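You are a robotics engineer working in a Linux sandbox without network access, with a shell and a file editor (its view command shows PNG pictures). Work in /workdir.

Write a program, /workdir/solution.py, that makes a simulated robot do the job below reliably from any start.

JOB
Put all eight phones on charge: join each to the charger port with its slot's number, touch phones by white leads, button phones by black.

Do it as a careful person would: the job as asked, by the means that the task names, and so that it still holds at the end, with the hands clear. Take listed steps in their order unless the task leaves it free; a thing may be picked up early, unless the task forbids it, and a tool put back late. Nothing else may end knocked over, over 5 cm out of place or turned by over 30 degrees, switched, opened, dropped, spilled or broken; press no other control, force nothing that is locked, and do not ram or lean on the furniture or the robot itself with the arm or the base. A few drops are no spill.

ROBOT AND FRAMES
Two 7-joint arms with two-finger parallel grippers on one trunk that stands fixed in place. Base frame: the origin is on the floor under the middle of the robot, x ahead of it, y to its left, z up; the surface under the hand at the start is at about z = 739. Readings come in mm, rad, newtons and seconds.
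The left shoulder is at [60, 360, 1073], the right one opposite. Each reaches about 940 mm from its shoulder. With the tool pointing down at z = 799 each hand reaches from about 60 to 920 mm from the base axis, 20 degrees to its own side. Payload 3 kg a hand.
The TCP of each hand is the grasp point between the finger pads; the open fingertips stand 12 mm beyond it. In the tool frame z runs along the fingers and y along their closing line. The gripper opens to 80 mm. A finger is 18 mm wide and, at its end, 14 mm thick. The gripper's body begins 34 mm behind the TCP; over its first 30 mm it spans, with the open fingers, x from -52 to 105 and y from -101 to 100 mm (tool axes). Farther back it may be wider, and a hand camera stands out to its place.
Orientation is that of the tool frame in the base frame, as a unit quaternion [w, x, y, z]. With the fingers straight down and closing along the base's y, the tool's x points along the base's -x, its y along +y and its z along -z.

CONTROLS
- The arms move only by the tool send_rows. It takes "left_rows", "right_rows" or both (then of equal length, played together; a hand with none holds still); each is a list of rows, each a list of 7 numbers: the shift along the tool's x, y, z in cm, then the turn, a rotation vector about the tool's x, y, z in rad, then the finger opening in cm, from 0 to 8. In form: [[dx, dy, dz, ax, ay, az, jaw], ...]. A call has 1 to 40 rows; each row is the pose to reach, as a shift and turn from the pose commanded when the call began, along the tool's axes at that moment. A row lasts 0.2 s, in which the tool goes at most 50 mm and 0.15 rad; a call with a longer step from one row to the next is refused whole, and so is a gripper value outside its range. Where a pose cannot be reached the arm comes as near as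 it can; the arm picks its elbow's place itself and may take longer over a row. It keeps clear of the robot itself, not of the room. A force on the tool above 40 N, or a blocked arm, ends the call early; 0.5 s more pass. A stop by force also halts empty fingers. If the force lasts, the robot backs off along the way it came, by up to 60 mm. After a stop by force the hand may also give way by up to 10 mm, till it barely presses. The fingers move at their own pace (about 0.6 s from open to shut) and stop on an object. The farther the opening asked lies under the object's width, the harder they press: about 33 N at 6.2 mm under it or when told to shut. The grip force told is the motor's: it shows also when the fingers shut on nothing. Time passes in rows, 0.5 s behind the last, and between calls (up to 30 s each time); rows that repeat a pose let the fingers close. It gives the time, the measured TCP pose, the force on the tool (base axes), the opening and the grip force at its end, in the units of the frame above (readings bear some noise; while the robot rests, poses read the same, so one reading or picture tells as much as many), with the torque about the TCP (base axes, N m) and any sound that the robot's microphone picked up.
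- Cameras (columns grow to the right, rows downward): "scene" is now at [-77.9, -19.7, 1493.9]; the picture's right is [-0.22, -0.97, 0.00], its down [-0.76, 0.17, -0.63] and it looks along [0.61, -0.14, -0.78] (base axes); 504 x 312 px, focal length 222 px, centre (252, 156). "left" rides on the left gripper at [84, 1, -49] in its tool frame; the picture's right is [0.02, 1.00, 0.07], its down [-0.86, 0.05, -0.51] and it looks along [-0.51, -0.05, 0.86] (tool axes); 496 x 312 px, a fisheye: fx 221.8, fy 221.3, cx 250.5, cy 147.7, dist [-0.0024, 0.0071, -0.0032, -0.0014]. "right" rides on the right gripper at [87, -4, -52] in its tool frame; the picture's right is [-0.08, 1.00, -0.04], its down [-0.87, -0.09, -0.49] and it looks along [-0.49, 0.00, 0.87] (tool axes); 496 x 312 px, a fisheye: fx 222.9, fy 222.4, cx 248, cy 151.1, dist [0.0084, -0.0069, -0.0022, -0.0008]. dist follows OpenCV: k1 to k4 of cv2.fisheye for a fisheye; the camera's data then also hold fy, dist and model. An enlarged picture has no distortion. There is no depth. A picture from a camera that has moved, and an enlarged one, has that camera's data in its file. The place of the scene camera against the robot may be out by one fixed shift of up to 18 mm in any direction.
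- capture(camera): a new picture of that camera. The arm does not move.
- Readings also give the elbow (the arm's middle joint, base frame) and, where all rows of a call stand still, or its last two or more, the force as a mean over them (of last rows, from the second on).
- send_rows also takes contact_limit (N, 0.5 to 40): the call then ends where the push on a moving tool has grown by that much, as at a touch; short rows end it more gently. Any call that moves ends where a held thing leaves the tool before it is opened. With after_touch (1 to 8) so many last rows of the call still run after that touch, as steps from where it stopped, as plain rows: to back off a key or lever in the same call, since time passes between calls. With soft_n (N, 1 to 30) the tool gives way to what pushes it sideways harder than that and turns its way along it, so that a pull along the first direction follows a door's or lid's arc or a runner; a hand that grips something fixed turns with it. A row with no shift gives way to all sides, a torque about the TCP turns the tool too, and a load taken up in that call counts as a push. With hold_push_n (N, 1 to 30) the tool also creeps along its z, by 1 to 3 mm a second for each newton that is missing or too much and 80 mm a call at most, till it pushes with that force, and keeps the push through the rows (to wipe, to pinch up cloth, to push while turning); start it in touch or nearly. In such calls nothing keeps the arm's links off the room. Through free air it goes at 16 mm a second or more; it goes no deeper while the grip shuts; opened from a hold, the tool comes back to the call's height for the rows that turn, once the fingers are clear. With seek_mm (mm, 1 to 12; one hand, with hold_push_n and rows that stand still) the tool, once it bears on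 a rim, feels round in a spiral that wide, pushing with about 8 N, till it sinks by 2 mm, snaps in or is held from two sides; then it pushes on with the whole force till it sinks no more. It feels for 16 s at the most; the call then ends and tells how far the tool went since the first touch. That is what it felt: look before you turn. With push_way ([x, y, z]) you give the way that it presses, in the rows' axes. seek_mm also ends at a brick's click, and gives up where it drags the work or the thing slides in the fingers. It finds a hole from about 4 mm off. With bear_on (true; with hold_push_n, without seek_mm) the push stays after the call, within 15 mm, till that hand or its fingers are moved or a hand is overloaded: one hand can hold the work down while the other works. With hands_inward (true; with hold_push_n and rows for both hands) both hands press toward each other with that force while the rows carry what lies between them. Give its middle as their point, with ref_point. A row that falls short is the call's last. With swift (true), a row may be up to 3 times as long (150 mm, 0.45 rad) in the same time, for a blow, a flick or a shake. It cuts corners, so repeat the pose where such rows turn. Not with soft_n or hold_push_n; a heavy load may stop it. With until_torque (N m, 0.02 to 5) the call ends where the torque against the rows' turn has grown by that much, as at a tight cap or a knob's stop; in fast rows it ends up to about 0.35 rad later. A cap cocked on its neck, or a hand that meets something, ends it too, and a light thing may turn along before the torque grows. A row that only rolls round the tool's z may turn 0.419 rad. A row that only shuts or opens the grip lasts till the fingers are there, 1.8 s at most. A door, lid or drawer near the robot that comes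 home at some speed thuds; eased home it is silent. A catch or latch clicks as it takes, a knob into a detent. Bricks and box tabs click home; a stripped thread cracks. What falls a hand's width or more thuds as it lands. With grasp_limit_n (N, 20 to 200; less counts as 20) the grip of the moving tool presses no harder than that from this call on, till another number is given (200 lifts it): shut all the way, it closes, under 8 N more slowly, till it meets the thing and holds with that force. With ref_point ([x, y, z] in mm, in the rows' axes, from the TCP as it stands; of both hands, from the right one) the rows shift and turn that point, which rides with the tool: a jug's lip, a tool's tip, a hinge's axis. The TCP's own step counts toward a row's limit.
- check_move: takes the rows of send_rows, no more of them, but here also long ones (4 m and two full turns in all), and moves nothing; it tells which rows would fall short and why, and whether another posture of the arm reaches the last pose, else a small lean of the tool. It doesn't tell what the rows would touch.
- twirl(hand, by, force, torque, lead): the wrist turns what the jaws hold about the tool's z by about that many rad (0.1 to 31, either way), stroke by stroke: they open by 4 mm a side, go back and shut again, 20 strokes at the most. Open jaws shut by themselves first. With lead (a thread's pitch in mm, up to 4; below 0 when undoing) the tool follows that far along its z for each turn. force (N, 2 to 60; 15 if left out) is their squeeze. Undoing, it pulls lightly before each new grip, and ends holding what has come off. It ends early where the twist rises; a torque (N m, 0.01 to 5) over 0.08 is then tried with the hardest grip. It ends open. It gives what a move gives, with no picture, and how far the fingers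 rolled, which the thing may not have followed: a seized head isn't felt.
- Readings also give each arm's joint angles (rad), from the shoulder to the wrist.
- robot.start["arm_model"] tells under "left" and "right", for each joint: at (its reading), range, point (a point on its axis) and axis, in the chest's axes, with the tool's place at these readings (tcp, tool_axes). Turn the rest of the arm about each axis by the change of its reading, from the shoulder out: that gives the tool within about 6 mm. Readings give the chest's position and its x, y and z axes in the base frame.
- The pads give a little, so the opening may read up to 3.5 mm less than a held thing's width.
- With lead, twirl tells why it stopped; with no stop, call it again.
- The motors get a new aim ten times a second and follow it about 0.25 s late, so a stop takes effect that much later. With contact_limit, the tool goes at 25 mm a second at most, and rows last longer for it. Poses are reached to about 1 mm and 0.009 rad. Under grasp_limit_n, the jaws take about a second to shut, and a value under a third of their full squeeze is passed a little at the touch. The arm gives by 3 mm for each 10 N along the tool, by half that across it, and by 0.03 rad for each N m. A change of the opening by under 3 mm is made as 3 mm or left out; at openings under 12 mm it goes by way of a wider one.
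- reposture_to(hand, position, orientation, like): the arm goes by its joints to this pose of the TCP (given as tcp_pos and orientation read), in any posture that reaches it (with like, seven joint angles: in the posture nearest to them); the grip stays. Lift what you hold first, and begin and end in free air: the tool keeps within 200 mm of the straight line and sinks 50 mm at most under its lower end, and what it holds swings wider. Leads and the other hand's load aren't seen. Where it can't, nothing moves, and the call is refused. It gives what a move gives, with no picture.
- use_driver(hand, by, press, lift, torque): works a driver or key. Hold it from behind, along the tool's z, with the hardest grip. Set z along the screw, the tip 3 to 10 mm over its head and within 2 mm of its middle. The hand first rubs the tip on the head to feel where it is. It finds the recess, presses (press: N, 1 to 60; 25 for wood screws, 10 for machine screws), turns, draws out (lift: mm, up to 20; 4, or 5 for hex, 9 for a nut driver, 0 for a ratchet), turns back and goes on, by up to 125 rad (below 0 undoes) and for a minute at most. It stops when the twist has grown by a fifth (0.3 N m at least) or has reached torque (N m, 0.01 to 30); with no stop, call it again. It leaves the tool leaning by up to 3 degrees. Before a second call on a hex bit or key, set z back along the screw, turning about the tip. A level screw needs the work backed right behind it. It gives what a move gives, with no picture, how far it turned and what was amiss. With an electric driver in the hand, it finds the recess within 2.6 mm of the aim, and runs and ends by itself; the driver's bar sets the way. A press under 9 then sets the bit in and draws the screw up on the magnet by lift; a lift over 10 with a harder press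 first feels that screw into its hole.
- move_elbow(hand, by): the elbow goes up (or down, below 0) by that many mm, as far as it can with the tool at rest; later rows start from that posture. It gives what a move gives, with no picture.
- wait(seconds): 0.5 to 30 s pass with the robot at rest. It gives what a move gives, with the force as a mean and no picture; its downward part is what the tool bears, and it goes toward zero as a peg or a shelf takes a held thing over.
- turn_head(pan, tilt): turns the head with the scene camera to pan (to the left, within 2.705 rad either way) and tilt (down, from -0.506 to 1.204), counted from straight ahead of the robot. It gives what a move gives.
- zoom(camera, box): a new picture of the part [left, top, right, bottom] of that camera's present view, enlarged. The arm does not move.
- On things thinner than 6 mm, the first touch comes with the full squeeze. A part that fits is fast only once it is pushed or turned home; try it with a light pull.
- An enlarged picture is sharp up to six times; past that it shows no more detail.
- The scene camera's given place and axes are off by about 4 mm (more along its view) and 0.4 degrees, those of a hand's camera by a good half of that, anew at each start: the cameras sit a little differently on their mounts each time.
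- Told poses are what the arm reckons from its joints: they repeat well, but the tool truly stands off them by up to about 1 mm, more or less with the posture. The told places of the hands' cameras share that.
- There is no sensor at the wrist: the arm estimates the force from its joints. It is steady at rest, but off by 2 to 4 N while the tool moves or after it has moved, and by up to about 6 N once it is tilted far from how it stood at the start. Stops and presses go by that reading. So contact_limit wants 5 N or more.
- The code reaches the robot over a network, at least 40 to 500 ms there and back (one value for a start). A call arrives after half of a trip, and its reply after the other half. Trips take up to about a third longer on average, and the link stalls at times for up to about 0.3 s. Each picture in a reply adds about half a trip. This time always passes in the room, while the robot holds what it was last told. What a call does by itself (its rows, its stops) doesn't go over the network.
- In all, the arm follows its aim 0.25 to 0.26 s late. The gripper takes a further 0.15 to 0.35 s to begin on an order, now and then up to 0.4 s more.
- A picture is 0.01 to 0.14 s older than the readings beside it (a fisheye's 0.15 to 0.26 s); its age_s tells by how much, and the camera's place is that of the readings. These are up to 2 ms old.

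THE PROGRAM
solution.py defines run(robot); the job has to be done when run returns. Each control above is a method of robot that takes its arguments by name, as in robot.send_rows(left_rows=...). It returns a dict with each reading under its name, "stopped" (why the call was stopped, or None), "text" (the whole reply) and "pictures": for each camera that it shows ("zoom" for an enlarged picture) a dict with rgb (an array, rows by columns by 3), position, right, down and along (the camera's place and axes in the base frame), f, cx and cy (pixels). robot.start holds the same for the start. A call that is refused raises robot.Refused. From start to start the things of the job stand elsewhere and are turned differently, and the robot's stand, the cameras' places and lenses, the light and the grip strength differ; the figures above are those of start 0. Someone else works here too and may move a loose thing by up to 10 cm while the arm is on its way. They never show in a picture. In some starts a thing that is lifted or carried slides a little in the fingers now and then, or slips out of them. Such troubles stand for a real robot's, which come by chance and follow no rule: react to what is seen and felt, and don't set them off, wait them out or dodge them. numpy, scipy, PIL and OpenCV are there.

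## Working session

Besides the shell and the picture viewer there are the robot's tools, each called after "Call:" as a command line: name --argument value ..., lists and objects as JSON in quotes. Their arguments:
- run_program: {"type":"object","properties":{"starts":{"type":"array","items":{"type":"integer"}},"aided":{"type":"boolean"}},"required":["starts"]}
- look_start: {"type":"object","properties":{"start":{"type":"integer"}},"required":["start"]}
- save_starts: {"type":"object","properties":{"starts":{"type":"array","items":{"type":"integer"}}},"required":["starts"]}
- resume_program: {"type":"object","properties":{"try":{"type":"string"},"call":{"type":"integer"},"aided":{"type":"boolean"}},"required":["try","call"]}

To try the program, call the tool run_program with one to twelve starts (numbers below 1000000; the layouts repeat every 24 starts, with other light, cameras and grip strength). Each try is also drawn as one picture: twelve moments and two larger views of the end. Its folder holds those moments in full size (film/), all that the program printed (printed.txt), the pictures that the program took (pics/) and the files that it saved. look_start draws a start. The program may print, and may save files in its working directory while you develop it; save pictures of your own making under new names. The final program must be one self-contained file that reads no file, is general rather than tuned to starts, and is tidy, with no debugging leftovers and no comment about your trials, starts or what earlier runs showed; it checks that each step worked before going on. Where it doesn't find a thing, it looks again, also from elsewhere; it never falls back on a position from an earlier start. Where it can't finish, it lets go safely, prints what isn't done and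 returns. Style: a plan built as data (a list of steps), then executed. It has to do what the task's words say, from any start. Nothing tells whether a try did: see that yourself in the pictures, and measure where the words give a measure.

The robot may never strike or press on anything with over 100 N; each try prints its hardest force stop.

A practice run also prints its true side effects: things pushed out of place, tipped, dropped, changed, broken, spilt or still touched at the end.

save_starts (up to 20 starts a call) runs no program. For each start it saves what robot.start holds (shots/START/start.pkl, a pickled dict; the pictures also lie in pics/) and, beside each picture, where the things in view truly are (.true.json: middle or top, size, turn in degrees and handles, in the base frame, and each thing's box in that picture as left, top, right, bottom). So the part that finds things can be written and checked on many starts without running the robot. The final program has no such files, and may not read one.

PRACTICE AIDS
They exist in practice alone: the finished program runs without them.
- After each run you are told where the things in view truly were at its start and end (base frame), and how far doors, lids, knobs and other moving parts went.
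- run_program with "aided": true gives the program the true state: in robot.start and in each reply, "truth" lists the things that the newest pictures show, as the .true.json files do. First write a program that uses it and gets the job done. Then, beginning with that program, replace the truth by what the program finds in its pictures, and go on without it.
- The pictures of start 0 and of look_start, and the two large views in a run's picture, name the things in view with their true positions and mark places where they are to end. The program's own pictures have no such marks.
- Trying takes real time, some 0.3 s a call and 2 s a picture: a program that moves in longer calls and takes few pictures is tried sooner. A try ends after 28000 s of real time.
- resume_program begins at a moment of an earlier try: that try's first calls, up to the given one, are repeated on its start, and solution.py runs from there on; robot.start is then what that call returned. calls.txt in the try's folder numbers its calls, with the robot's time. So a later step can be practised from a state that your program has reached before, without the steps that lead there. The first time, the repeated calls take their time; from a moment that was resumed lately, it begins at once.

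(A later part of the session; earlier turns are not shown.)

```bash
cd /workdir && cat dev/sub.py; cat > dev/land.py <<'E'
import glob,re,sys,numpy as np
D={}
for f in sorted(glob.glob(f'/workdir/runs/{sys.argv[1]}_start*/log.txt')):
    aim=None
    for l in open(f):
        if 'STEP connect' in l: n=int(l.split()[-1])
        m=re.search(r'far end \[(.*?)\]',l)
        if m: aim=np.array(m[1].split(),float)
        m=re.search(r'free end \[(.*?)\] (\S+)',l)
        if m and aim is not None:
            p=np.array(m[1].split(),float); D.setdefault(n,[]).append(f'{aim[0]:.0f},{aim[1]:.0f}>{p[0]:.0f},{p[1]-aim[1]:.0f},{float(m[2]):.0f}'); aim=None
for n in D: print(n,' '.join(D[n]))
E
python dev/land.py 023
```

```text
def sub(f,*pairs):
    s=open('/workdir/parts/'+f).read()
    for a,b in zip(pairs[::2],pairs[1::2]):
        assert s.count(a)==1,(f,a,s.count(a)); s=s.replace(a,b)
    open('/workdir/parts/'+f,'w').write(s)
def between(f,a,b,new):
    s=open('/workdir/parts/'+f).read(); assert s.count(a)==1,(a,s.count(a)); i=s.index(a); j=s.index(b,i+1) if b else len(s)
    open('/workdir/parts/'+f,'w').write(s[:i]+new+s[j:])
8 -120,133>-116,-94,118 -90,81>-74,-103,109 -90,159>-87,-92,105 -90,159>-90,-94,102 -90,185>-89,-91,101 -90,159>-83,-95,101 -90,185>-86,-96,101 -90,185>-85,-98,104 -90,185>-99,-94,113 -120,55>-95,-83,118 -90,81>-68,-101,98 -90,133>-86,-92,103
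7 -90,215>-87,-101,101 -90,215>-85,-96,102 -90,215>-87,-101,101 -90,215>-23,-58,-54 -90,215>-96,-105,103 -90,215>-82,-107,103 -90,215>-84,-104,97 -90,215>-86,-98,95 -90,215>-87,-97,101 -90,215>-81,-95,91 -90,215>-87,-100,104 -90,215>-103,-112,123
6 -90,245>-70,-109,120 -90,245>-77,-85,113 -90,245>-72,-109,105 -90,245>-71,-104,105 -90,245>-79,-81,104 -120,245>-92,-114,115 -90,245>-75,-83,103 -90,245>-76,-86,107 -90,245>-67,-107,115 -90,245>-73,-98,128 -90,245>-77,-83,110
5 -90,275>-76,-102,113 -90,275>-98,-103,109 -90,275>-66,-109,119 -90,275>-82,-104,116 -90,275>-77,-86,117 -90,275>-61,-93,97 -90,275>-79,-127,84 -90,275>-67,-117,118 -90,275>-70,-104,118 -90,275>-72,-108,119 -90,275>-68,-110,122
4 -90,305>-93,-73,134 -90,305>-88,-77,121 -90,305>-91,-86,127 -90,305>-93,-74,125 -90,305>-76,-71,115 -90,305>-89,-79,131 -90,305>-81,-71,113 -90,305>-90,-77,135 -90,305>-87,-77,116 -90,305>-90,-75,117 -90,305>-82,-72,122 -90,305>-82,-75,112
3 -90,335>-88,-78,117 -90,335>-71,-100,111 -90,335>-90,-99,89 -90,335>-90,-83,125 -90,335>-121,-58,135 -90,335>-95,-90,122 -90,335>-82,-86,108 -90,335>-99,-88,126 -90,335>-88,-78,122 -90,335>-99,-85,124 -90,335>-117,-60,132
2 -90,365>-74,-86,126 -90,365>-68,-90,103 -90,365>-73,-84,125 -90,365>-70,-84,120 -90,365>-75,-105,111 -90,365>-76,-108,117 -90,365>-66,-235,127 -90,365>-68,-74,121 -90,365>-73,-81,124 -90,365>-72,-112,123
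1 -90,395>-66,-103,115 -90,395>-84,-92,116 -90,395>-93,-104,132 -90,395>-76,-105,128 -90,395>-74,-87,107
```

```bash
cd /workdir && wc -l parts/*.py && cat parts/10_head.py parts/15_dev.py parts/20_model.py parts/30_kin.py
```

```text
  132 parts/10_head.py
   48 parts/15_dev.py
   68 parts/20_model.py
   92 parts/30_kin.py
  125 parts/40_view.py
  323 parts/50_arm.py
   94 parts/60_station.py
  172 parts/65_chart.py
  502 parts/70_handle.py
  312 parts/80_job.py
 1868 total
"""Put eight phones on charge: each lead goes into its charger port, then into its phone.

Lengths are in mm. Places are given in the bench frame: its origin lies on the bench
under the middle of the charger's ports, x runs toward the rack, y to the left, z up.
"""
from dataclasses import dataclass, replace
from itertools import islice

import cv2
import numpy as np
from scipy.optimize import least_squares
from scipy.sparse.csgraph import dijkstra
from scipy.spatial.transform import Rotation

# ---------------------------------------------------------------- geometry

EX, EY, EZ = np.eye(3)
DOWN = np.diag([-1.0, 1.0, -1.0])


def vec(*values):
    return np.array(values, float)


def unit(v):
    return v / (np.linalg.norm(v, axis=-1, keepdims=True) + 1e-12)


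def turn(rotvec):
    return Rotation.from_rotvec(rotvec).as_matrix()


def rotvec_of(matrix):
    return Rotation.from_matrix(matrix).as_rotvec()


def heading(angle):
    return np.stack([np.cos(angle), np.sin(angle), np.zeros_like(angle)], -1)


def bearing(way):
    return np.arctan2(way[1], way[0])


def attitude(camera_side, lift):
    """Tool axes with the camera toward a heading, raised (or lowered) by an angle."""
    return turn(EZ * (camera_side - np.pi)) @ turn(EY * lift) @ DOWN


def plumb(tool):
    """The tool's axes, turned the shortest way till the fingers point down."""
    return turn(unit(np.cross(tool[:, 2], -EZ)) * np.arccos(np.clip(-tool[2, 2], -1, 1))) @ tool


def in_steps(poses, shift, twist):
    """The poses with others between them, at most that many mm and rad apart."""
    track = [poses[0]]
    for (start, was), (end, tool) in zip(poses, poses[1:]):
        change = rotvec_of(was.T @ tool)
        count = int(np.ceil(max(1, np.linalg.norm(end - start) / shift, np.linalg.norm(change) / twist)))
        track += [(start + (end - start) * share, was @ turn(change * share))
                  for share in np.arange(1, count + 1) / count]
    return track


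def shifted(pose, shift):
    return pose[0] + shift, pose[1]


def raised(pose, height):
    return shifted(pose, height * EZ)


def nested(outer, inner):
    return outer[0] + outer[1] @ inner[0], outer[1] @ inner[1]


def relative(pose, outer):
    return (pose[0] - outer[0]) @ outer[1], outer[1].T @ pose[1]


def holding(pose, held):
    """The tool's pose that gives a held thing this pose."""
    tool = pose[1] @ held[1].T
    return pose[0] - tool @ held[0], tool


def wrapped(angle):
    return (angle + np.pi) % (2 * np.pi) - np.pi


def grid(*axes):
    return np.stack(np.meshgrid(*axes, indexing="ij"), -1).astype(float)


def span(half, step):
    count = int(round(half / step))
    return np.arange(-count, count + 1) * float(step)


def ring(corners):
    return np.stack([corners, np.roll(corners, -1, 0)], 1)


def oblong(depth, width):
    corners = [(1, 1), (1, 0), (1, -1), (0, -1), (-1, -1), (-1, 0), (-1, 1), (0, 1)]
    return ring(np.array([(x * depth / 2, y * width / 2, 0) for x, y in corners]))


def circle(diameter):
    return ring(heading(np.arange(12) * np.pi / 6) * diameter / 2)


def box(low, high):
    """An obstacle is a row of its middle, its half sides and the radius by which it is padded."""
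    return np.r_[np.add(low, high) / 2, np.subtract(high, low) / 2, 0]


def ball(middle, radius):
    return np.r_[middle, 0, 0, 0, radius]


def gap(centres, radii, obstacles):
    """Smallest distance of each set of spheres (..., n, 3) from the obstacles."""
    gaps = [np.linalg.norm((np.abs(centres - row[:3]) - row[3:6]).clip(0), axis=-1) - row[6] for row in obstacles]
    return (np.min(gaps, 0) - radii).min(-1)


class Setback(Exception):
    """A step did not work; it may be tried again."""


import pickle, time  # dev
np.set_printoptions(precision=2, suppress=True, linewidth=200)  # dev
LOG = []  # dev
CALLS = [0, 0.0]  # dev
def note(*a):  # dev
    LOG.append(f"[{CALLS[0]} {CALLS[1]:.0f}s] " + " ".join(f"{x:.2f}" if isinstance(x, (float, np.floating)) else str(x) for x in a))  # dev
    if CALLS[0]: open("log.txt", "w").write("\n".join(LOG) + "\n")  # dev
    elif 'STEP' not in LOG[-1]: print(LOG[-1])  # dev
def keep(name, thing):  # dev
    if CALLS[0]: pickle.dump([{k: v for k, v in t.__dict__.items() if k != "blurred"} if isinstance(t, View) else t for t in thing] if isinstance(thing, tuple) else thing, open(f"{name}.pkl", "wb"))  # dev
class Counting:  # dev
    def __init__(self, robot): self._r = robot  # dev
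    def __getattr__(self, n):  # dev
        v = getattr(self._r, n)  # dev
        if n in ("start", "Refused"): return v  # dev
        def f(**k):  # dev
            CALLS[0] += 1  # dev
            try: r = v(**k)  # dev
            except self._r.Refused as e: note("REFUSED", n, str(e)[:150]); raise  # dev
            CALLS[1] = r.get("clock", CALLS[1])  # dev
            with open("trace.pkl", "ab") as out: pickle.dump((CALLS[0], n, k, {a: b for a, b in r.items() if a != "pictures"}), out)  # dev
            for p in (r.get("pictures") or {}).values(): p["call"] = CALLS[0]  # dev
            if r.get("stopped") and "contact_limit" not in k: note("STOPPED", n, r["stopped"])  # dev
            if r.get("heard") and r["heard"] != "snap": note("HEARD", n, r["heard"])  # dev
            return r  # dev
        return f  # dev
RESUME = None  # dev
def snapshot(job, index):  # dev
    start = {k: v for k, v in job.robot.start.items() if k not in ("truth", "text")}  # dev
    start["pictures"] = {n: dict(p, rgb=p["rgb"].shape) for n, p in start["pictures"].items()}  # dev
    keep(f"state{CALLS[0]}", dict(index=index, start=start, job={k: v for k, v in job.__dict__.items() if k not in ("robot", "arms", "left", "right", "lane")},  # dev
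         arms={a.name: {k: v for k, v in a.__dict__.items() if k not in ("robot", "other", "reply", "linkage", "random", "lens")} for a in job.arms}))  # dev
def dev_start(robot):  # dev
    robot = Counting(robot)  # dev
    if not RESUME: return robot, Job(robot), 0  # dev
    import base64  # dev
    state, now = pickle.loads(base64.b64decode(RESUME[1])), robot.start  # dev
    for p in state["start"]["pictures"].values(): p["rgb"] = np.zeros(p["rgb"], np.uint8)  # dev
    robot.start = state["start"]  # dev
    job = Job(robot)  # dev
    job.__dict__.update(state["job"])  # dev
    CALLS[:] = RESUME[0], now["clock"]  # dev
    for a in job.arms:  # dev
        a.__dict__.update(state["arms"][a.name])  # dev
        a.reply = now if "left_tcp_pos" in now else robot.wait(seconds=0.5)  # dev
        a.set_frame(a.frame)  # dev
        a.jaw = min(a.opening, 80)  # dev
    return robot, job, state["index"]  # dev
# ---------------------------------------------------------------- the equipment

BENCH_HEIGHT = 739.0
BENCH_TOP = np.array([[-180, -458], [308, 450]], float)
CHARGER_TOP = 30.0
PORTS = {n: vec(0, 135 - 30 * n, CHARGER_TOP) for n in range(1, 9)}
SOCKETS = {n: vec(164, 220 - 88 * n, 161) if n <= 4 else vec(92, 572 - 88 * n, 127)
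           for n in range(1, 9)}

CHARGER = [box((-31, -128, 0), (25, 128, 30)), box((-14, -152, 0), (12, 152, 7))]
RACK = box((53, -179, 0), (199, 179, 55))
PHONES = [box((84, -158, 0), (100, 158, 127)), box((157, -170, 0), (171, 170, 161))]
MAINS_CORD = box((20, -8, 0), (310, 8, 12))
FIXTURES = [*CHARGER, RACK, *PHONES,
            box((294, -2000, 0), (900, 2000, 2000)),    # wall
            box((265, -50, 180), (900, 50, 300)),       # wall outlet
            box((-200, 448, 0), (900, 2000, 25)),       # the neighbour's mat
            box((150, 500, 0), (900, 2000, 330)),       # the neighbour's board
            box((-400, -2000, 0), (900, -540, 90))]     # things on the next table
WITH_CORDS = [*FIXTURES, box((-40, -130, 0), (60, 130, 130)), box((30, -160, 0), (190, 160, 230))]

BODY, SLEEVE, CORD = 24.0, 8.0, 365.0
BODY_ROUND = 1.3


@dataclass(eq=False)
class Kind:
    """A kind of plug. Its frame lies where the pin leaves the body, with x toward the tip."""
    width: float
    thick: float
    pin_width: float
    pin_thick: float
    pin_round: float
    pin: float
    rim: np.ndarray


CHARGER_PLUG = Kind(16, 9, 12, 4.5, 0, 9, np.vstack([oblong(5.6, 13.2), oblong(7, 14.6)]))
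PHONE_PLUGS = {"white": Kind(12.5, 7, 8.3, 2.6, 0, 6, np.vstack([oblong(3.4, 9), oblong(5.2, 10.8)])),
               "black": Kind(9.5, 9, 3.3, 3.3, 1.65, 14, np.vstack([circle(4.4), circle(6.2)]))}
COLOURS = {n: "white" if n <= 4 else "black" for n in SOCKETS}
LANDMARKS = ([(place, CHARGER_PLUG.rim) for place in PORTS.values()]
             + [(place, PHONE_PLUGS[COLOURS[n]].rim) for n, place in SOCKETS.items()])


@dataclass(eq=False)
class Plug:
    """A plug that lies on the bench."""
    kind: Kind
    colour: str
    place: np.ndarray
    yaw: float
    likeness: float = 1.0
    pitch: float = 0.0
    roll: float = 0.0

    @property
    def pose(self):
        return self.place, turn(EZ * self.yaw) @ turn(EY * self.pitch) @ turn(EX * self.roll)

    @property
    def on_edge(self):
        return not self.kind.pin_round and abs(np.sin(self.roll)) > 0.75

    def at(self, ahead):
        return self.place + ahead * heading(self.yaw)


# ---------------------------------------------------------------- the arm's shape and reach

def hand_spheres():
    """Rows of x, y, z, radius in the tool frame that cover the gripper, opened for a plug."""
    body = [(x, y, z, 5) for y in np.linspace(-97, 97, 17)
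            for x, z in ((-14, -39), (14, -39), (-21, -62), (21, -62), (-20, -115), (20, -115))]
    back_box = [(-50, y, z, 2) for y in (-16, 0, 16) for z in (-53, -70, -86)]
    camera = [(93, 0, -63, 20), (68, 0, -78, 9), (48, 0, -88, 9)]
    wrist = [(0, 0, z, 50) for z in (-135, -170, -207, -240)] + [(0, -62, -138, 30)]
    fingers = [(x, side * y, z, 2) for side in (-1, 1) for x in (-7, 7)
               for y, z in ((10, 10), (23, 10), (23, -6), (35, -24))]
    return np.array(fingers + body + back_box + camera + wrist, float)


HAND = hand_spheres()


def placed(spheres, position, axes):
    return position[..., None, :] + spheres[:, :3] @ np.swapaxes(axes, -1, -2)


def hand_gap(pose, obstacles):
    return gap(placed(HAND, *pose), HAND[:, 3], obstacles)


class Linkage:
    """Forward and inverse kinematics of one arm, for many postures at once."""

    LINK_RADII = vec(70, 70, 62, 62, 62, 62, 58, 58, 36, 36, 52, 52)

    def __init__(self, model, chest, frame):
        origin, axes = frame
        self.zero = np.array(model["at"])
        self.low, self.high = np.array(model["range"]).T
        self.points = (np.array(model["point"]) + chest - origin) @ axes
        self.axes = unit(np.array(model["axis"]) @ axes)
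        self.tcp = (np.array(model["tcp"]) + chest - origin) @ axes
        self.tool = axes.T @ np.array(model["tool_axes"]).T
        self.cross = [np.cross(np.eye(3), axis) for axis in self.axes]

    def forward(self, q):
        """TCP, tool axes, joint places and joint axes of the postures q (n, 7)."""
        rot, shift = np.tile(np.eye(3), (len(q), 1, 1)), np.zeros((len(q), 3))
        points, axes = [], []
        for i, cross in enumerate(self.cross):
            points.append(rot @ self.points[i] + shift)
            axes.append(rot @ self.axes[i])
            angle = (q[:, i] - self.zero[i])[:, None, None]
            rot = rot @ (np.eye(3) + np.sin(angle) * cross + (1 - np.cos(angle)) * (cross @ cross))
            shift = points[-1] - rot @ self.points[i]
        return rot @ self.tcp + shift, rot @ self.tool, np.stack(points, 1), np.stack(axes, 1)

    def pose(self, q):
        return tuple(part[0] for part in self.forward(q[None])[:2])

    def inverse(self, q, position, tool=None, steps=15, ease=0.0):
        """Postures near q that reach the pose, and which of them do.

        Without tool axes only the place counts; ease draws the joints off their ends.
        """
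        weight = 0.0 if tool is None else 0.3
        for step in range(steps):
            tcp, now, points, axes = self.forward(q)
            twist = 0 * tcp if tool is None else rotvec_of(tool @ np.swapaxes(now, 1, 2))
            error = np.hstack([(position - tcp) / 1000, twist * weight])
            jac_t = np.concatenate([np.cross(axes, tcp[:, None] - points) / 1000, axes * weight], 2)
            jac = np.swapaxes(jac_t, 1, 2)
            drift = np.exp(8 * (self.low - q)) - np.exp(8 * (q - self.high))
            drift *= (ease if step < steps - 6 else 0) / (np.abs(drift).max(1, keepdims=True) + 0.03)
            rest = error[..., None] - jac @ drift[..., None]
            change = drift + (jac_t @ np.linalg.solve(jac @ jac_t + 1e-5 * np.eye(6), rest))[..., 0]
            change /= np.maximum(1, np.abs(change).max(1, keepdims=True) / 0.3)
            q = np.clip(q + change, self.low + 0.01, self.high - 0.01)
        return q, np.linalg.norm(error, axis=1) < 3e-4

    def strain(self, q):
        return (np.exp(6 * (self.low - q)) + np.exp(6 * (q - self.high))).sum(-1)

    def link_centres(self, points, axes):
        """Centres of the spheres that cover the arm from the shoulder to the wrist."""
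        shoulder, elbow, wrist = points[:, 1], points[:, 3], points[:, 5]
        fore = axes[:, 4] * np.sign(np.sum(axes[:, 4] * (wrist - elbow), 1, keepdims=True))
        side = -axes[:, 5]
        return np.stack([
            shoulder + 60 * axes[:, 1], shoulder - 60 * axes[:, 1],
            0.6 * shoulder + 0.4 * points[:, 2], 0.3 * shoulder + 0.7 * points[:, 2],
            elbow + 50 * axes[:, 3], elbow - 50 * axes[:, 3],
            wrist - 290 * fore, wrist - 220 * fore,
            wrist - 150 * fore + 70 * side, wrist - 80 * fore + 85 * side,
            wrist + 78 * side, wrist], 1)
```

```bash
cd /workdir && cat parts/40_view.py parts/50_arm.py
```

```text
# ---------------------------------------------------------------- pictures

def sample(image, pixels):
    """The image's values between its pixels, for columns and rows (..., 2)."""
    flat = pixels.reshape(-1, 2).astype(np.float32)
    padded = np.resize(flat, (-(-len(flat) // 1024), 1024, 2))
    values = cv2.remap(image, padded, None, cv2.INTER_LINEAR, borderMode=cv2.BORDER_REPLICATE)
    return values.reshape(-1, *image.shape[2:])[:len(flat)].reshape(pixels.shape[:-1] + image.shape[2:])


class View:
    """An undistorted picture whose camera is placed in a given frame."""

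    def __init__(self, picture, frame, mount_error=np.zeros(6)):
        origin, axes = frame
        told = np.column_stack([picture["right"], picture["down"], picture["along"]])
        self.picture = picture
        self.axes = axes.T @ told @ turn(mount_error[3:])
        self.place = (picture["position"] + told @ mount_error[:3] - origin) @ axes
        self.focal = picture["f"]
        self.middle = vec(picture["cx"], picture["cy"]) - 0.5
        self.size = vec(*picture["rgb"].shape[1::-1])
        self.blurred = {}

    def pixels(self, points):
        seen = (points - self.place) @ self.axes
        return self.middle + self.focal * seen[..., :2] / np.maximum(seen[..., 2:], 1)

    def shows(self, points, border=1):
        pixels = self.pixels(points)
        return ((pixels >= border) & (pixels <= self.size - 1 - border)).all(-1)

    def scale(self, point):
        """Pixels to a mm at a point."""
        return self.focal / np.linalg.norm(point - self.place)

    def at_pixels(self, pixels, blur):
        if blur not in self.blurred:
            self.blurred[blur] = cv2.GaussianBlur(self.picture["rgb"].astype(np.float32), (0, 0), blur)
        return sample(self.blurred[blur], pixels)

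    def colours(self, points):
        return self.at_pixels(self.pixels(points), 0.7)

    def edge_fit(self, edges, blur):
        """From 0 to 1: how plainly the colour changes across each edge (..., 2, 3)."""
        blur = 1.5 ** round(np.log(np.clip(blur, 1, 12)) / np.log(1.5))
        ends = self.pixels(edges)
        run = ends[..., 1:, :] - ends[..., :1, :]
        across = unit(run[..., ::-1] * (1, -1)) * blur
        along = ends[..., :1, :] + run * vec(0.125, 0.375, 0.625, 0.875)[:, None]
        sides = [np.sqrt(self.at_pixels(along + way * across, blur)) for way in (-1, 1)]
        step = np.linalg.norm((sides[0] - sides[1]).mean(-2), axis=-1)
        return step / (step + 1.5)

    def nearest_steps(self, edges):
        """For each edge: the pixel near its middle where the colour steps, and the way across, by its worth."""
        ends = self.pixels(edges)
        run = ends[:, 1] - ends[:, 0]
        across, offsets = unit(run[:, ::-1] * (1, -1)), span(5, 0.25)
        along = ends[:, :1] + run[:, None] * np.linspace(0.05, 0.95, 16)[:, None]
        profiles = self.at_pixels(along[:, None] + offsets[:, None, None] * across[:, None, None], 0.7).mean(2)
        steps = np.linalg.norm(profiles[:, 8:] - profiles[:, :-8], axis=-1)
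        peak = (steps - 0.6 * steps.max(1, keepdims=True)).clip(0) + 1e-9
        strength = np.ptp(steps, axis=1) * np.linalg.norm(run, axis=1).clip(0, 30) / 30
        worth = strength / np.hypot(strength, 20) * self.shows(edges.mean(1), 6)
        return ends.mean(1) + across * (peak @ offsets[4:-4] / peak.sum(1))[:, None], across * worth[:, None]


def fit_outline(views, outline, limits, reach):
    """The values within their limits whose outline lies best on the views' edges, and how well.

    outline maps a view and values (n, k) to edges (n, m, 2, 3); reach tells how many mm it may be off.
    """
    random = np.random.default_rng(0)
    tries = random.uniform(-1, 1, (500 * len(limits), len(limits)))
    centre = outline(views[0], tries[:1] * 0).mean((0, 1, 2))
    for width in np.geomspace(max(reach / 12, 0.3), 0.04, 4 * len(limits)):
        scores = np.mean([view.edge_fit(outline(view, tries * limits), width * view.scale(centre)).mean(1)
                          for view in views], 0)
        best = tries[np.argsort(0.01 * np.sum(tries ** 2, 1) - scores)[:20]]
        base, one, another = best[random.integers(20, size=(3, 250))]
        jitter = random.normal(0, width / reach, base.shape)
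        tries = np.vstack([best, np.clip(base + 0.6 * (one - another) + jitter, -1, 1)])

    def misses(shares, steps):
        middles = [view.pixels(outline(view, shares[None] * limits)[0]).mean(1) for view in views]
        return np.concatenate([*(((middle - pixel) * across).sum(1)
                                 for middle, (pixel, across) in zip(middles, steps)), 0.5 * shares])

    shares = best[0]
    for _ in range(3):
        steps = [view.nearest_steps(outline(view, shares[None] * limits)[0]) for view in views]
        shares = least_squares(misses, shares, args=(steps,), bounds=(-1.5, 1.5), loss="cauchy", f_scale=0.5).x
    return shares * limits, scores.max()


def charger_pattern(step):
    """The charger's top from above: white, with dark ports and numbers, on a darker bench."""
    x, y = np.moveaxis(grid(span(42, step), span(150, step)), -1, 0)
    off_port = np.where(np.abs(y) < 120, np.abs(y % 30 - 15), 99)
    pattern = np.where((np.abs(x + 3) < 27) & (np.abs(y) < 127), 1.0, 0.25)
    pattern[(np.abs(x) < 3) & (off_port < 6.5)] = 0.1
    pattern[(np.abs(x + 18) < 9) & (off_port < 4.5)] = 0.4
    return cv2.GaussianBlur(pattern.astype(np.float32), (0, 0), 0.8)


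def match_charger(view, around, reach, yaws, rises, step):
    """Likeness, and the bench frame within the view's frame, of the best match."""
    pattern = charger_pattern(step)
    plane = grid(span(reach[0] + 42, step), span(reach[1] + 150, step), [CHARGER_TOP])[:, :, 0]
    best = (-1.0, None)
    for yaw in yaws:
        axes = turn(EZ * yaw)
        for rise in rises:
            points = plane @ axes.T + around + rise * EZ
            whiteness = view.colours(points).min(-1)
            likeness = cv2.matchTemplate(whiteness, pattern, cv2.TM_CCOEFF_NORMED)
            i, j = np.unravel_index(likeness.argmax(), likeness.shape)
            top = points[i + pattern.shape[0] // 2, j + pattern.shape[1] // 2]
            if likeness[i, j] > best[0] and view.shows(top):
                best = (float(likeness[i, j]), (top - CHARGER_TOP * EZ, axes))
    return best


# ---------------------------------------------------------------- moving an arm

BASE = (np.zeros(3), np.eye(3))
PARKED = vec(-0.75, -0.45, 0, 2.25, 0, 1.35, 0)


def rest_of_robot(own, other, frame):
    """What one arm keeps out of: trunk, head, the arms' bases and the parked other arm."""
    origin, axes = frame
    trunk = [(-150, 0, z, 35) for z in range(800, 1500, 60)] + [(-105, 0, 1490, 70)]
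    balls = [ball((vec(*place) - origin) @ axes, radius) for *place, radius in trunk]
    balls += [ball(linkage.points[0] - drop * EZ, 105) for linkage in (own, other) for drop in range(0, 321, 80)]
    tcp, _, points, joint_axes = other.forward(PARKED[None])
    links = other.link_centres(points, joint_axes)[0]
    balls += [ball(shoulder + 60 * EZ, 165) for shoulder in links[:2]] + [ball(tcp[0] + 70 * EZ, 170)]
    return balls + [ball(centre, radius + 45) for centre, radius in zip(links, Linkage.LINK_RADII)]


def distinct(postures, costs, apart, most):
    """Indices of the cheapest postures that differ from each other."""
    kept, open_costs = [], costs.copy()
    while len(kept) < most and np.isfinite(open_costs).any():
        kept.append(open_costs.argmin())
        open_costs[np.abs(postures - postures[kept[-1]]).max(1) < apart] = np.inf
    return kept


@dataclass
class Way:
    """A hand's poses: an exact path in to where it takes hold, then free air, then an exact path."""
    opening: list
    through: list
    ending: list


class Arm:
    """One arm with its camera, commanded in its own estimate of the bench frame."""

    def __init__(self, robot, name):
        self.robot, self.name = robot, name
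        self.side = 1 if name == "left" else -1
        self.other = None
        self.reply = robot.start
        self.jaw = 80.0
        self.heard = ""
        self.mount_error = np.zeros(6)
        self.random = np.random.default_rng(0)
        self.set_frame(BASE)
        self.lens = robot.start["pictures"][name]
        camera = View(self.lens, BASE)
        self.lens_place = (camera.place - self.position) @ self.tool
        self.lens_axes = self.tool.T @ camera.axes

    def set_frame(self, frame):
        start = self.robot.start
        chest = vec(*start["chest position"])
        self.frame = frame
        self.linkage = Linkage(start["arm_model"][self.name], chest, frame)
        self.position, self.tool = self.measured()
        other = Linkage(start["arm_model"]["right" if self.side > 0 else "left"], chest, frame)
        self.body = rest_of_robot(self.linkage, other, frame)

    def reading(self, what):
        return np.array(self.reply[f"{self.name}_{what}"], float)

    def measured(self):
        origin, axes = self.frame
        tool = Rotation.from_quat(np.roll(self.reading("orientation"), -1)).as_matrix()
        return (self.reading("tcp_pos") - origin) @ axes, axes.T @ tool

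    @property
    def joints(self):
        return self.reading("joint angles")

    @property
    def opening(self):
        return float(self.reading("grip_width"))

    @property
    def force(self):
        return self.reading("contact_force") @ self.frame[1]

    @property
    def camera_place(self):
        return self.position + self.tool @ self.lens_place

    def look(self, point, radius):
        """An enlarged view of the surroundings of a point."""
        seen = ((point - self.position) @ self.tool - self.lens_place) @ self.lens_axes
        off_axis = np.arctan2(np.hypot(*seen[:2]), seen[2])
        pixel = vec(self.lens["cx"], self.lens["cy"]) + self.lens["f"] * off_axis * unit(seen[:2])
        half = self.lens["f"] * np.arctan(radius / np.linalg.norm(seen))
        size = vec(*self.lens["rgb"].shape[1::-1])
        box = np.r_[np.clip(pixel - half, 0, size - 30), np.clip(pixel + half, 30, size)]
        reply = self.robot.zoom(camera=self.name, box=[int(round(v)) for v in box])
        return View(reply["pictures"]["zoom"], self.frame, self.mount_error)

    def rows(self, poses):
        rows, twist = [], np.zeros(3)
        for place, tool in poses:
            least = rotvec_of(self.tool.T @ tool)
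            twist = min(least, least - 2 * np.pi * unit(least), key=lambda way: np.linalg.norm(way - twist))
            rows.append([*(place - self.position) @ self.tool / 10, *twist, self.jaw / 10])
        return {f"{self.name}_rows": np.array(rows).tolist()}

    def follow(self, poses, pace=20.0, jaw=None, rest=0, **options):
        """Go straight from pose to pose, at so many mm a row; False if stopped on the way."""
        self.jaw = self.jaw if jaw is None else jaw
        track = in_steps([(self.position, self.tool), *poses], pace, 0.11)[1:]
        track += track[-1:] * rest
        for first in range(0, len(track), 24):
            part = track[first:first + 24]
            self.reply = self.robot.send_rows(**self.rows(part), **options)
            self.heard += self.reply.get("heard", "")
            if self.reply["stopped"] or "out of reach" in self.reply["text"]:
                if not self.reply["stopped"]: note("SHORT", self.reply["text"][:200], self.joints)  # dev
                self.position, self.tool = self.measured()
                return False
            self.position, self.tool = part[-1]
        return True

    def glide(self, *places, **options):
        return self.follow([(place, self.tool) for place in places or [self.position]], **options)

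    def swing(self, q):
        """Go by the joints to a posture; False if refused or stopped."""
        position, tool = self.linkage.pose(q)
        origin, axes = self.frame
        quaternion = np.roll(Rotation.from_matrix(axes @ tool).as_quat(), 1)
        try:
            self.reply = self.robot.reposture_to(
                hand=self.name, position=(origin + axes @ position).tolist(),
                orientation=quaternion.tolist(), like=q.tolist())
        except self.robot.Refused:
            note("  from", self.name, self.joints, "to", q, position)  # dev
            self.reply = {**self.reply, "stopped": None}
            return False
        self.heard += self.reply.get("heard", "")
        self.position, self.tool = self.measured() if self.reply["stopped"] else (position, tool)
        return not self.reply["stopped"]

    def spheres(self, q):
        tcp, tool, points, axes = self.linkage.forward(q)
        centres = np.concatenate([self.linkage.link_centres(points, axes), placed(HAND, tcp, tool)], 1)
        return centres, np.r_[Linkage.LINK_RADII, HAND[:, 3]]

    def bulk(self):
        """The arm as it stands, as obstacles for the other one."""
        centres, radii = self.spheres(self.joints[None])
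        balls = [ball(centre, radius + 8) for centre, radius in zip(centres[0], radii) if radius > 15]
        gripper = [vec(0, y, -70) for y in (-72, -24, 24, 72)] + [vec(0, 0, -25)]
        return balls + [ball(self.position + self.tool @ place, 40) for place in gripper]

    def room(self, q, obstacles):
        """For each posture, its gap to the bench, the obstacles and the robot with its other arm parked."""
        centres, radii = self.spheres(q)
        padded = radii + 10 * (np.arange(len(radii)) < len(Linkage.LINK_RADII))
        gaps = [gap(centres, padded, obstacles), (centres[..., 2] - padded).min(1) + 3]
        centres, radii = centres[:, radii > 15], radii[radii > 15]
        from_shoulder = np.linalg.norm(centres[:, None, 8:] - centres[:, :2, None], axis=-1)
        gaps += [(from_shoulder - radii[8:]).min((1, 2)) - 93, gap(centres[:, 4:], radii[4:], self.body)]
        return np.min(gaps, 0)

    def strains(self, q, track, obstacles=FIXTURES, least_room=0):
        """How hard rows along the track would be from each posture; endless if they would fail."""
        worst = np.zeros(len(q))
        for pose in track if len(q) else ():
            was, (q, good) = q, self.linkage.inverse(q, *pose, 6)
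            good &= (np.abs(q - was).max(1) < 0.7) & (self.room(q, obstacles) > least_room)
            worst = np.maximum(worst, np.where(good, self.linkage.strain(q), np.inf))
            if np.isinf(worst).all():
                break
        return worst

    def postures(self, poses, obstacles=FIXTURES):
        """Postures at the first pose from which rows lead on through the rest, the handiest first."""
        linkage, track = self.linkage, in_steps(poses, 40, 0.25)
        if min(hand_gap(pose, obstacles) for pose in track) <= 0:
            return np.zeros((0, 7))
        seeds = np.vstack([self.joints, self.joints + self.random.normal(0, 0.7, (24, 7)),
                           self.random.uniform(linkage.low, linkage.high, (70, 7))]).clip(linkage.low, linkage.high)
        q = np.vstack([q[good] for q, good in (linkage.inverse(seeds, *track[0], 35, ease) for ease in (0, 0.1))])
        costs = 8 * self.strains(q, track, obstacles) + np.linalg.norm(q - self.joints, axis=1)
        return q[distinct(q, costs, 0.25, 20)]

    def plans(self, way, last=None):
        """Chains of postures from where the way's opening begins to where its ending does, and their costs."""
        linkage = self.linkage
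        if not len(self.postures(way.opening[-1:])):
            return np.zeros((0, 1, 7)), vec()
        last = self.postures(way.ending) if last is None else last[None]
        chains, costs = last[:, None], self.strains(last, in_steps(way.ending, 40, 0.25), least_room=-6)
        stations = in_steps([way.opening[0], *way.through, way.ending[0]], 125, 0.55)[:-1]
        for index, (place, tool) in list(enumerate(stations))[::-1]:
            if not len(chains):
                break
            parents = np.arange(240) % len(chains)
            wild = self.random.uniform(0, 1, (2, 240, 1)) * (np.arange(240) >= len(chains))[:, None]
            chains, costs = chains[parents], costs[parents]
            jitter = wild[0] * self.random.normal(0, 0.5, (240, 7))
            tilts = wild[1] * self.random.normal(0, 0.25 * (index > 0), (240, 3))
            q, good = linkage.inverse(chains[:, 0] + jitter, place, turn(tilts) @ tool, 11)
            step = np.abs(q - chains[:, 0]).max(1)
            room = np.minimum(self.room(q, FIXTURES), self.room((q + chains[:, 0]) / 2, FIXTURES))
            tolls = (0.05 * (linkage.strain(q) + step ** 2) + 0.3 * np.linalg.norm(tilts, axis=1)
                     + 0.002 * (25 - room).clip(0))
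            costs = np.where(good & (step < 0.9) & (room > 0), costs + tolls, np.inf)
            kept = distinct(q, costs, 0.3, 40)
            chains, costs = np.concatenate([q[kept, None], chains[kept]], 1), costs[kept]
        costs = costs + self.strains(chains[:, 0], in_steps(way.opening, 40, 0.25))
        kept = distinct(chains[:, 0], costs, 0.1, 30)
        return chains[kept], costs[kept]

    def onward(self, through, ending):
        """A chain of postures from here through free air to where the ending begins; empty if there is none."""
        chains, _ = self.plans(Way(ending, through[::-1], [(self.position, self.tool)]), self.joints)
        return list(chains[0][-2::-1]) if len(chains) else []

    def route(self, goal, obstacles, margin):
        """A few postures that lead to the goal, found on a roadmap of raised postures between."""
        linkage, random = self.linkage, self.random
        ends = np.array([self.joints, goal])
        tips, end_room = linkage.forward(ends)[0], self.room(ends, obstacles)
        share = random.uniform(-0.3, 1.3, (70, 1)).clip(0, 1)
        wild = random.uniform(0, 1, (70, 1)) ** 2
        places = tips[0] + share * (tips[1] - tips[0]) + wild * random.normal(0, 100, (70, 3))
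        places[:, 2] = random.uniform(places[:, 2].clip(0, 420), 480)
        nodes = ends[0] + share * (ends[1] - ends[0]) + wild * random.normal(0, 0.7, (70, 7))
        nodes = linkage.inverse(nodes.clip(linkage.low, linkage.high), places, None, 16, 0.05)[0]
        nodes = np.vstack([ends, nodes[self.room(nodes, obstacles) > margin]])

        def passable(start, end):
            q = np.linspace(start, end, 3 + int(np.abs(end - start).max() / 0.06))
            tcp, tool = linkage.forward(q)[:2]
            needed = (end_room - 3 + 0.1 * np.linalg.norm(tcp[:, None] - tips, axis=-1)).min(1)
            stray = np.linalg.norm(tcp[:, None] - np.linspace(tcp[0], tcp[-1], 20), axis=-1).min(1)
            return (stray.max() < 130 and tool[:, 2, 2].max() < 0
                    and tcp[:, 2].min() > tcp[[0, -1], 2].min() - 30
                    and (self.room(q, obstacles) >= np.minimum(needed, margin)).all())

        tolls = 0.25 + 2 * linkage.strain(nodes)
        lengths = np.linalg.norm(nodes[:, None] - nodes, axis=-1) + tolls + tolls[:, None]
        while True:
            toward_goal = dijkstra(lengths, indices=1, return_predecessors=True)[1]
            way = [0]
            while way[-1] != 1:
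                if toward_goal[way[-1]] < 0:
                    return None
                way.append(toward_goal[way[-1]])
            shut = [(i, j) for i, j in zip(way, way[1:]) if not passable(nodes[i], nodes[j])]
            if not shut:
                return nodes[way[1:]]
            for i, j in shut:
                lengths[i, j] = lengths[j, i] = 0

    def edge_over(self, q, obstacles):
        """Go by rows to where a posture has the tool, if that way is free."""
        pose = self.linkage.pose(q)
        passed = [self.joints[None]]
        for step in in_steps([(self.position, self.tool), pose], 20, 0.11):
            passed.append(self.linkage.inverse(passed[-1], *step, 6)[0])
        room = self.room(np.vstack(passed), obstacles)
        note("edge_over", room.min(), room[[0, -1]], passed[-1][0] - q)  # dev
        return room.min() > min(10, room[0] - 3, room[-1] - 3) and self.follow([pose])

    def can_follow(self, poses, least_room=-6):
        poses = [(self.position, self.tool), *poses]
        if np.isinf(self.strains(self.joints[None], in_steps(poses, 40, 0.25), least_room=least_room)[0]):
            return False
        reply = self.robot.check_move(**self.rows(in_steps(poses, 1000, 0.6)[1:41]))
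        if "every row" not in reply["text"]: note("CANNOT", reply["text"])  # dev
        return "fall short" not in reply["text"]

    def travel(self, goals, obstacles=WITH_CORDS):
        """Go through free air to one of the postures."""
        obstacles = obstacles + self.other.bulk()
        for goal in goals[:3]:
            for margin in (20, 20, 12, 5):
                stops = self.route(goal, obstacles, margin)
                if stops is None:
                    note("no route", margin, self.joints, goal)  # dev
                    continue
                if all(self.swing(q) or not self.reply["stopped"] and self.edge_over(q, obstacles) for q in stops):
                    return True
                if self.reply["stopped"]:
                    raise Setback(f"the {self.name} arm met something on its way")
        return False

    def park(self):
        if np.abs(self.joints - PARKED).max() > 0.2 and not self.travel([PARKED] * 2):
            raise Setback(f"the {self.name} arm finds no way back")

    def set_out(self, way, chains, costs):
        """Go to the beginning of a way; returns the chain of postures that leads on from there, if any."""
        costs = costs + np.linalg.norm(chains[:, 0] - self.joints, axis=1) / 10
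        for chain in chains[distinct(chains[:, 0], costs, 0.4, 3)]:
            if self.travel(chain[:1]) and self.can_follow(way.opening[1:]):
                return list(chain)
        return []


def best_plans(choices):
    """Of some arms with a way each, those that have plans, with these; an easy one ends the search."""
    found = []
    for arm, way in choices:
        chains, costs = arm.plans(way)
        note("plans", arm.name, costs[:3])  # dev
        if len(costs):
            found.append((arm, way, chains, costs))
            if costs[0] < 0.4 + 0.1 * len(found):
                break
    return sorted(found, key=lambda plan: plan[3][0])


def begin(arm, way):
    """Go to the beginning of a way; returns the chain of postures that leads on from there."""
    for plan in best_plans([(arm, way)] * 3):
        chain = arm.set_out(*plan[1:])
        if chain:
            return chain
    raise Setback(f"the {arm.name} hand finds no way for the plug")
```

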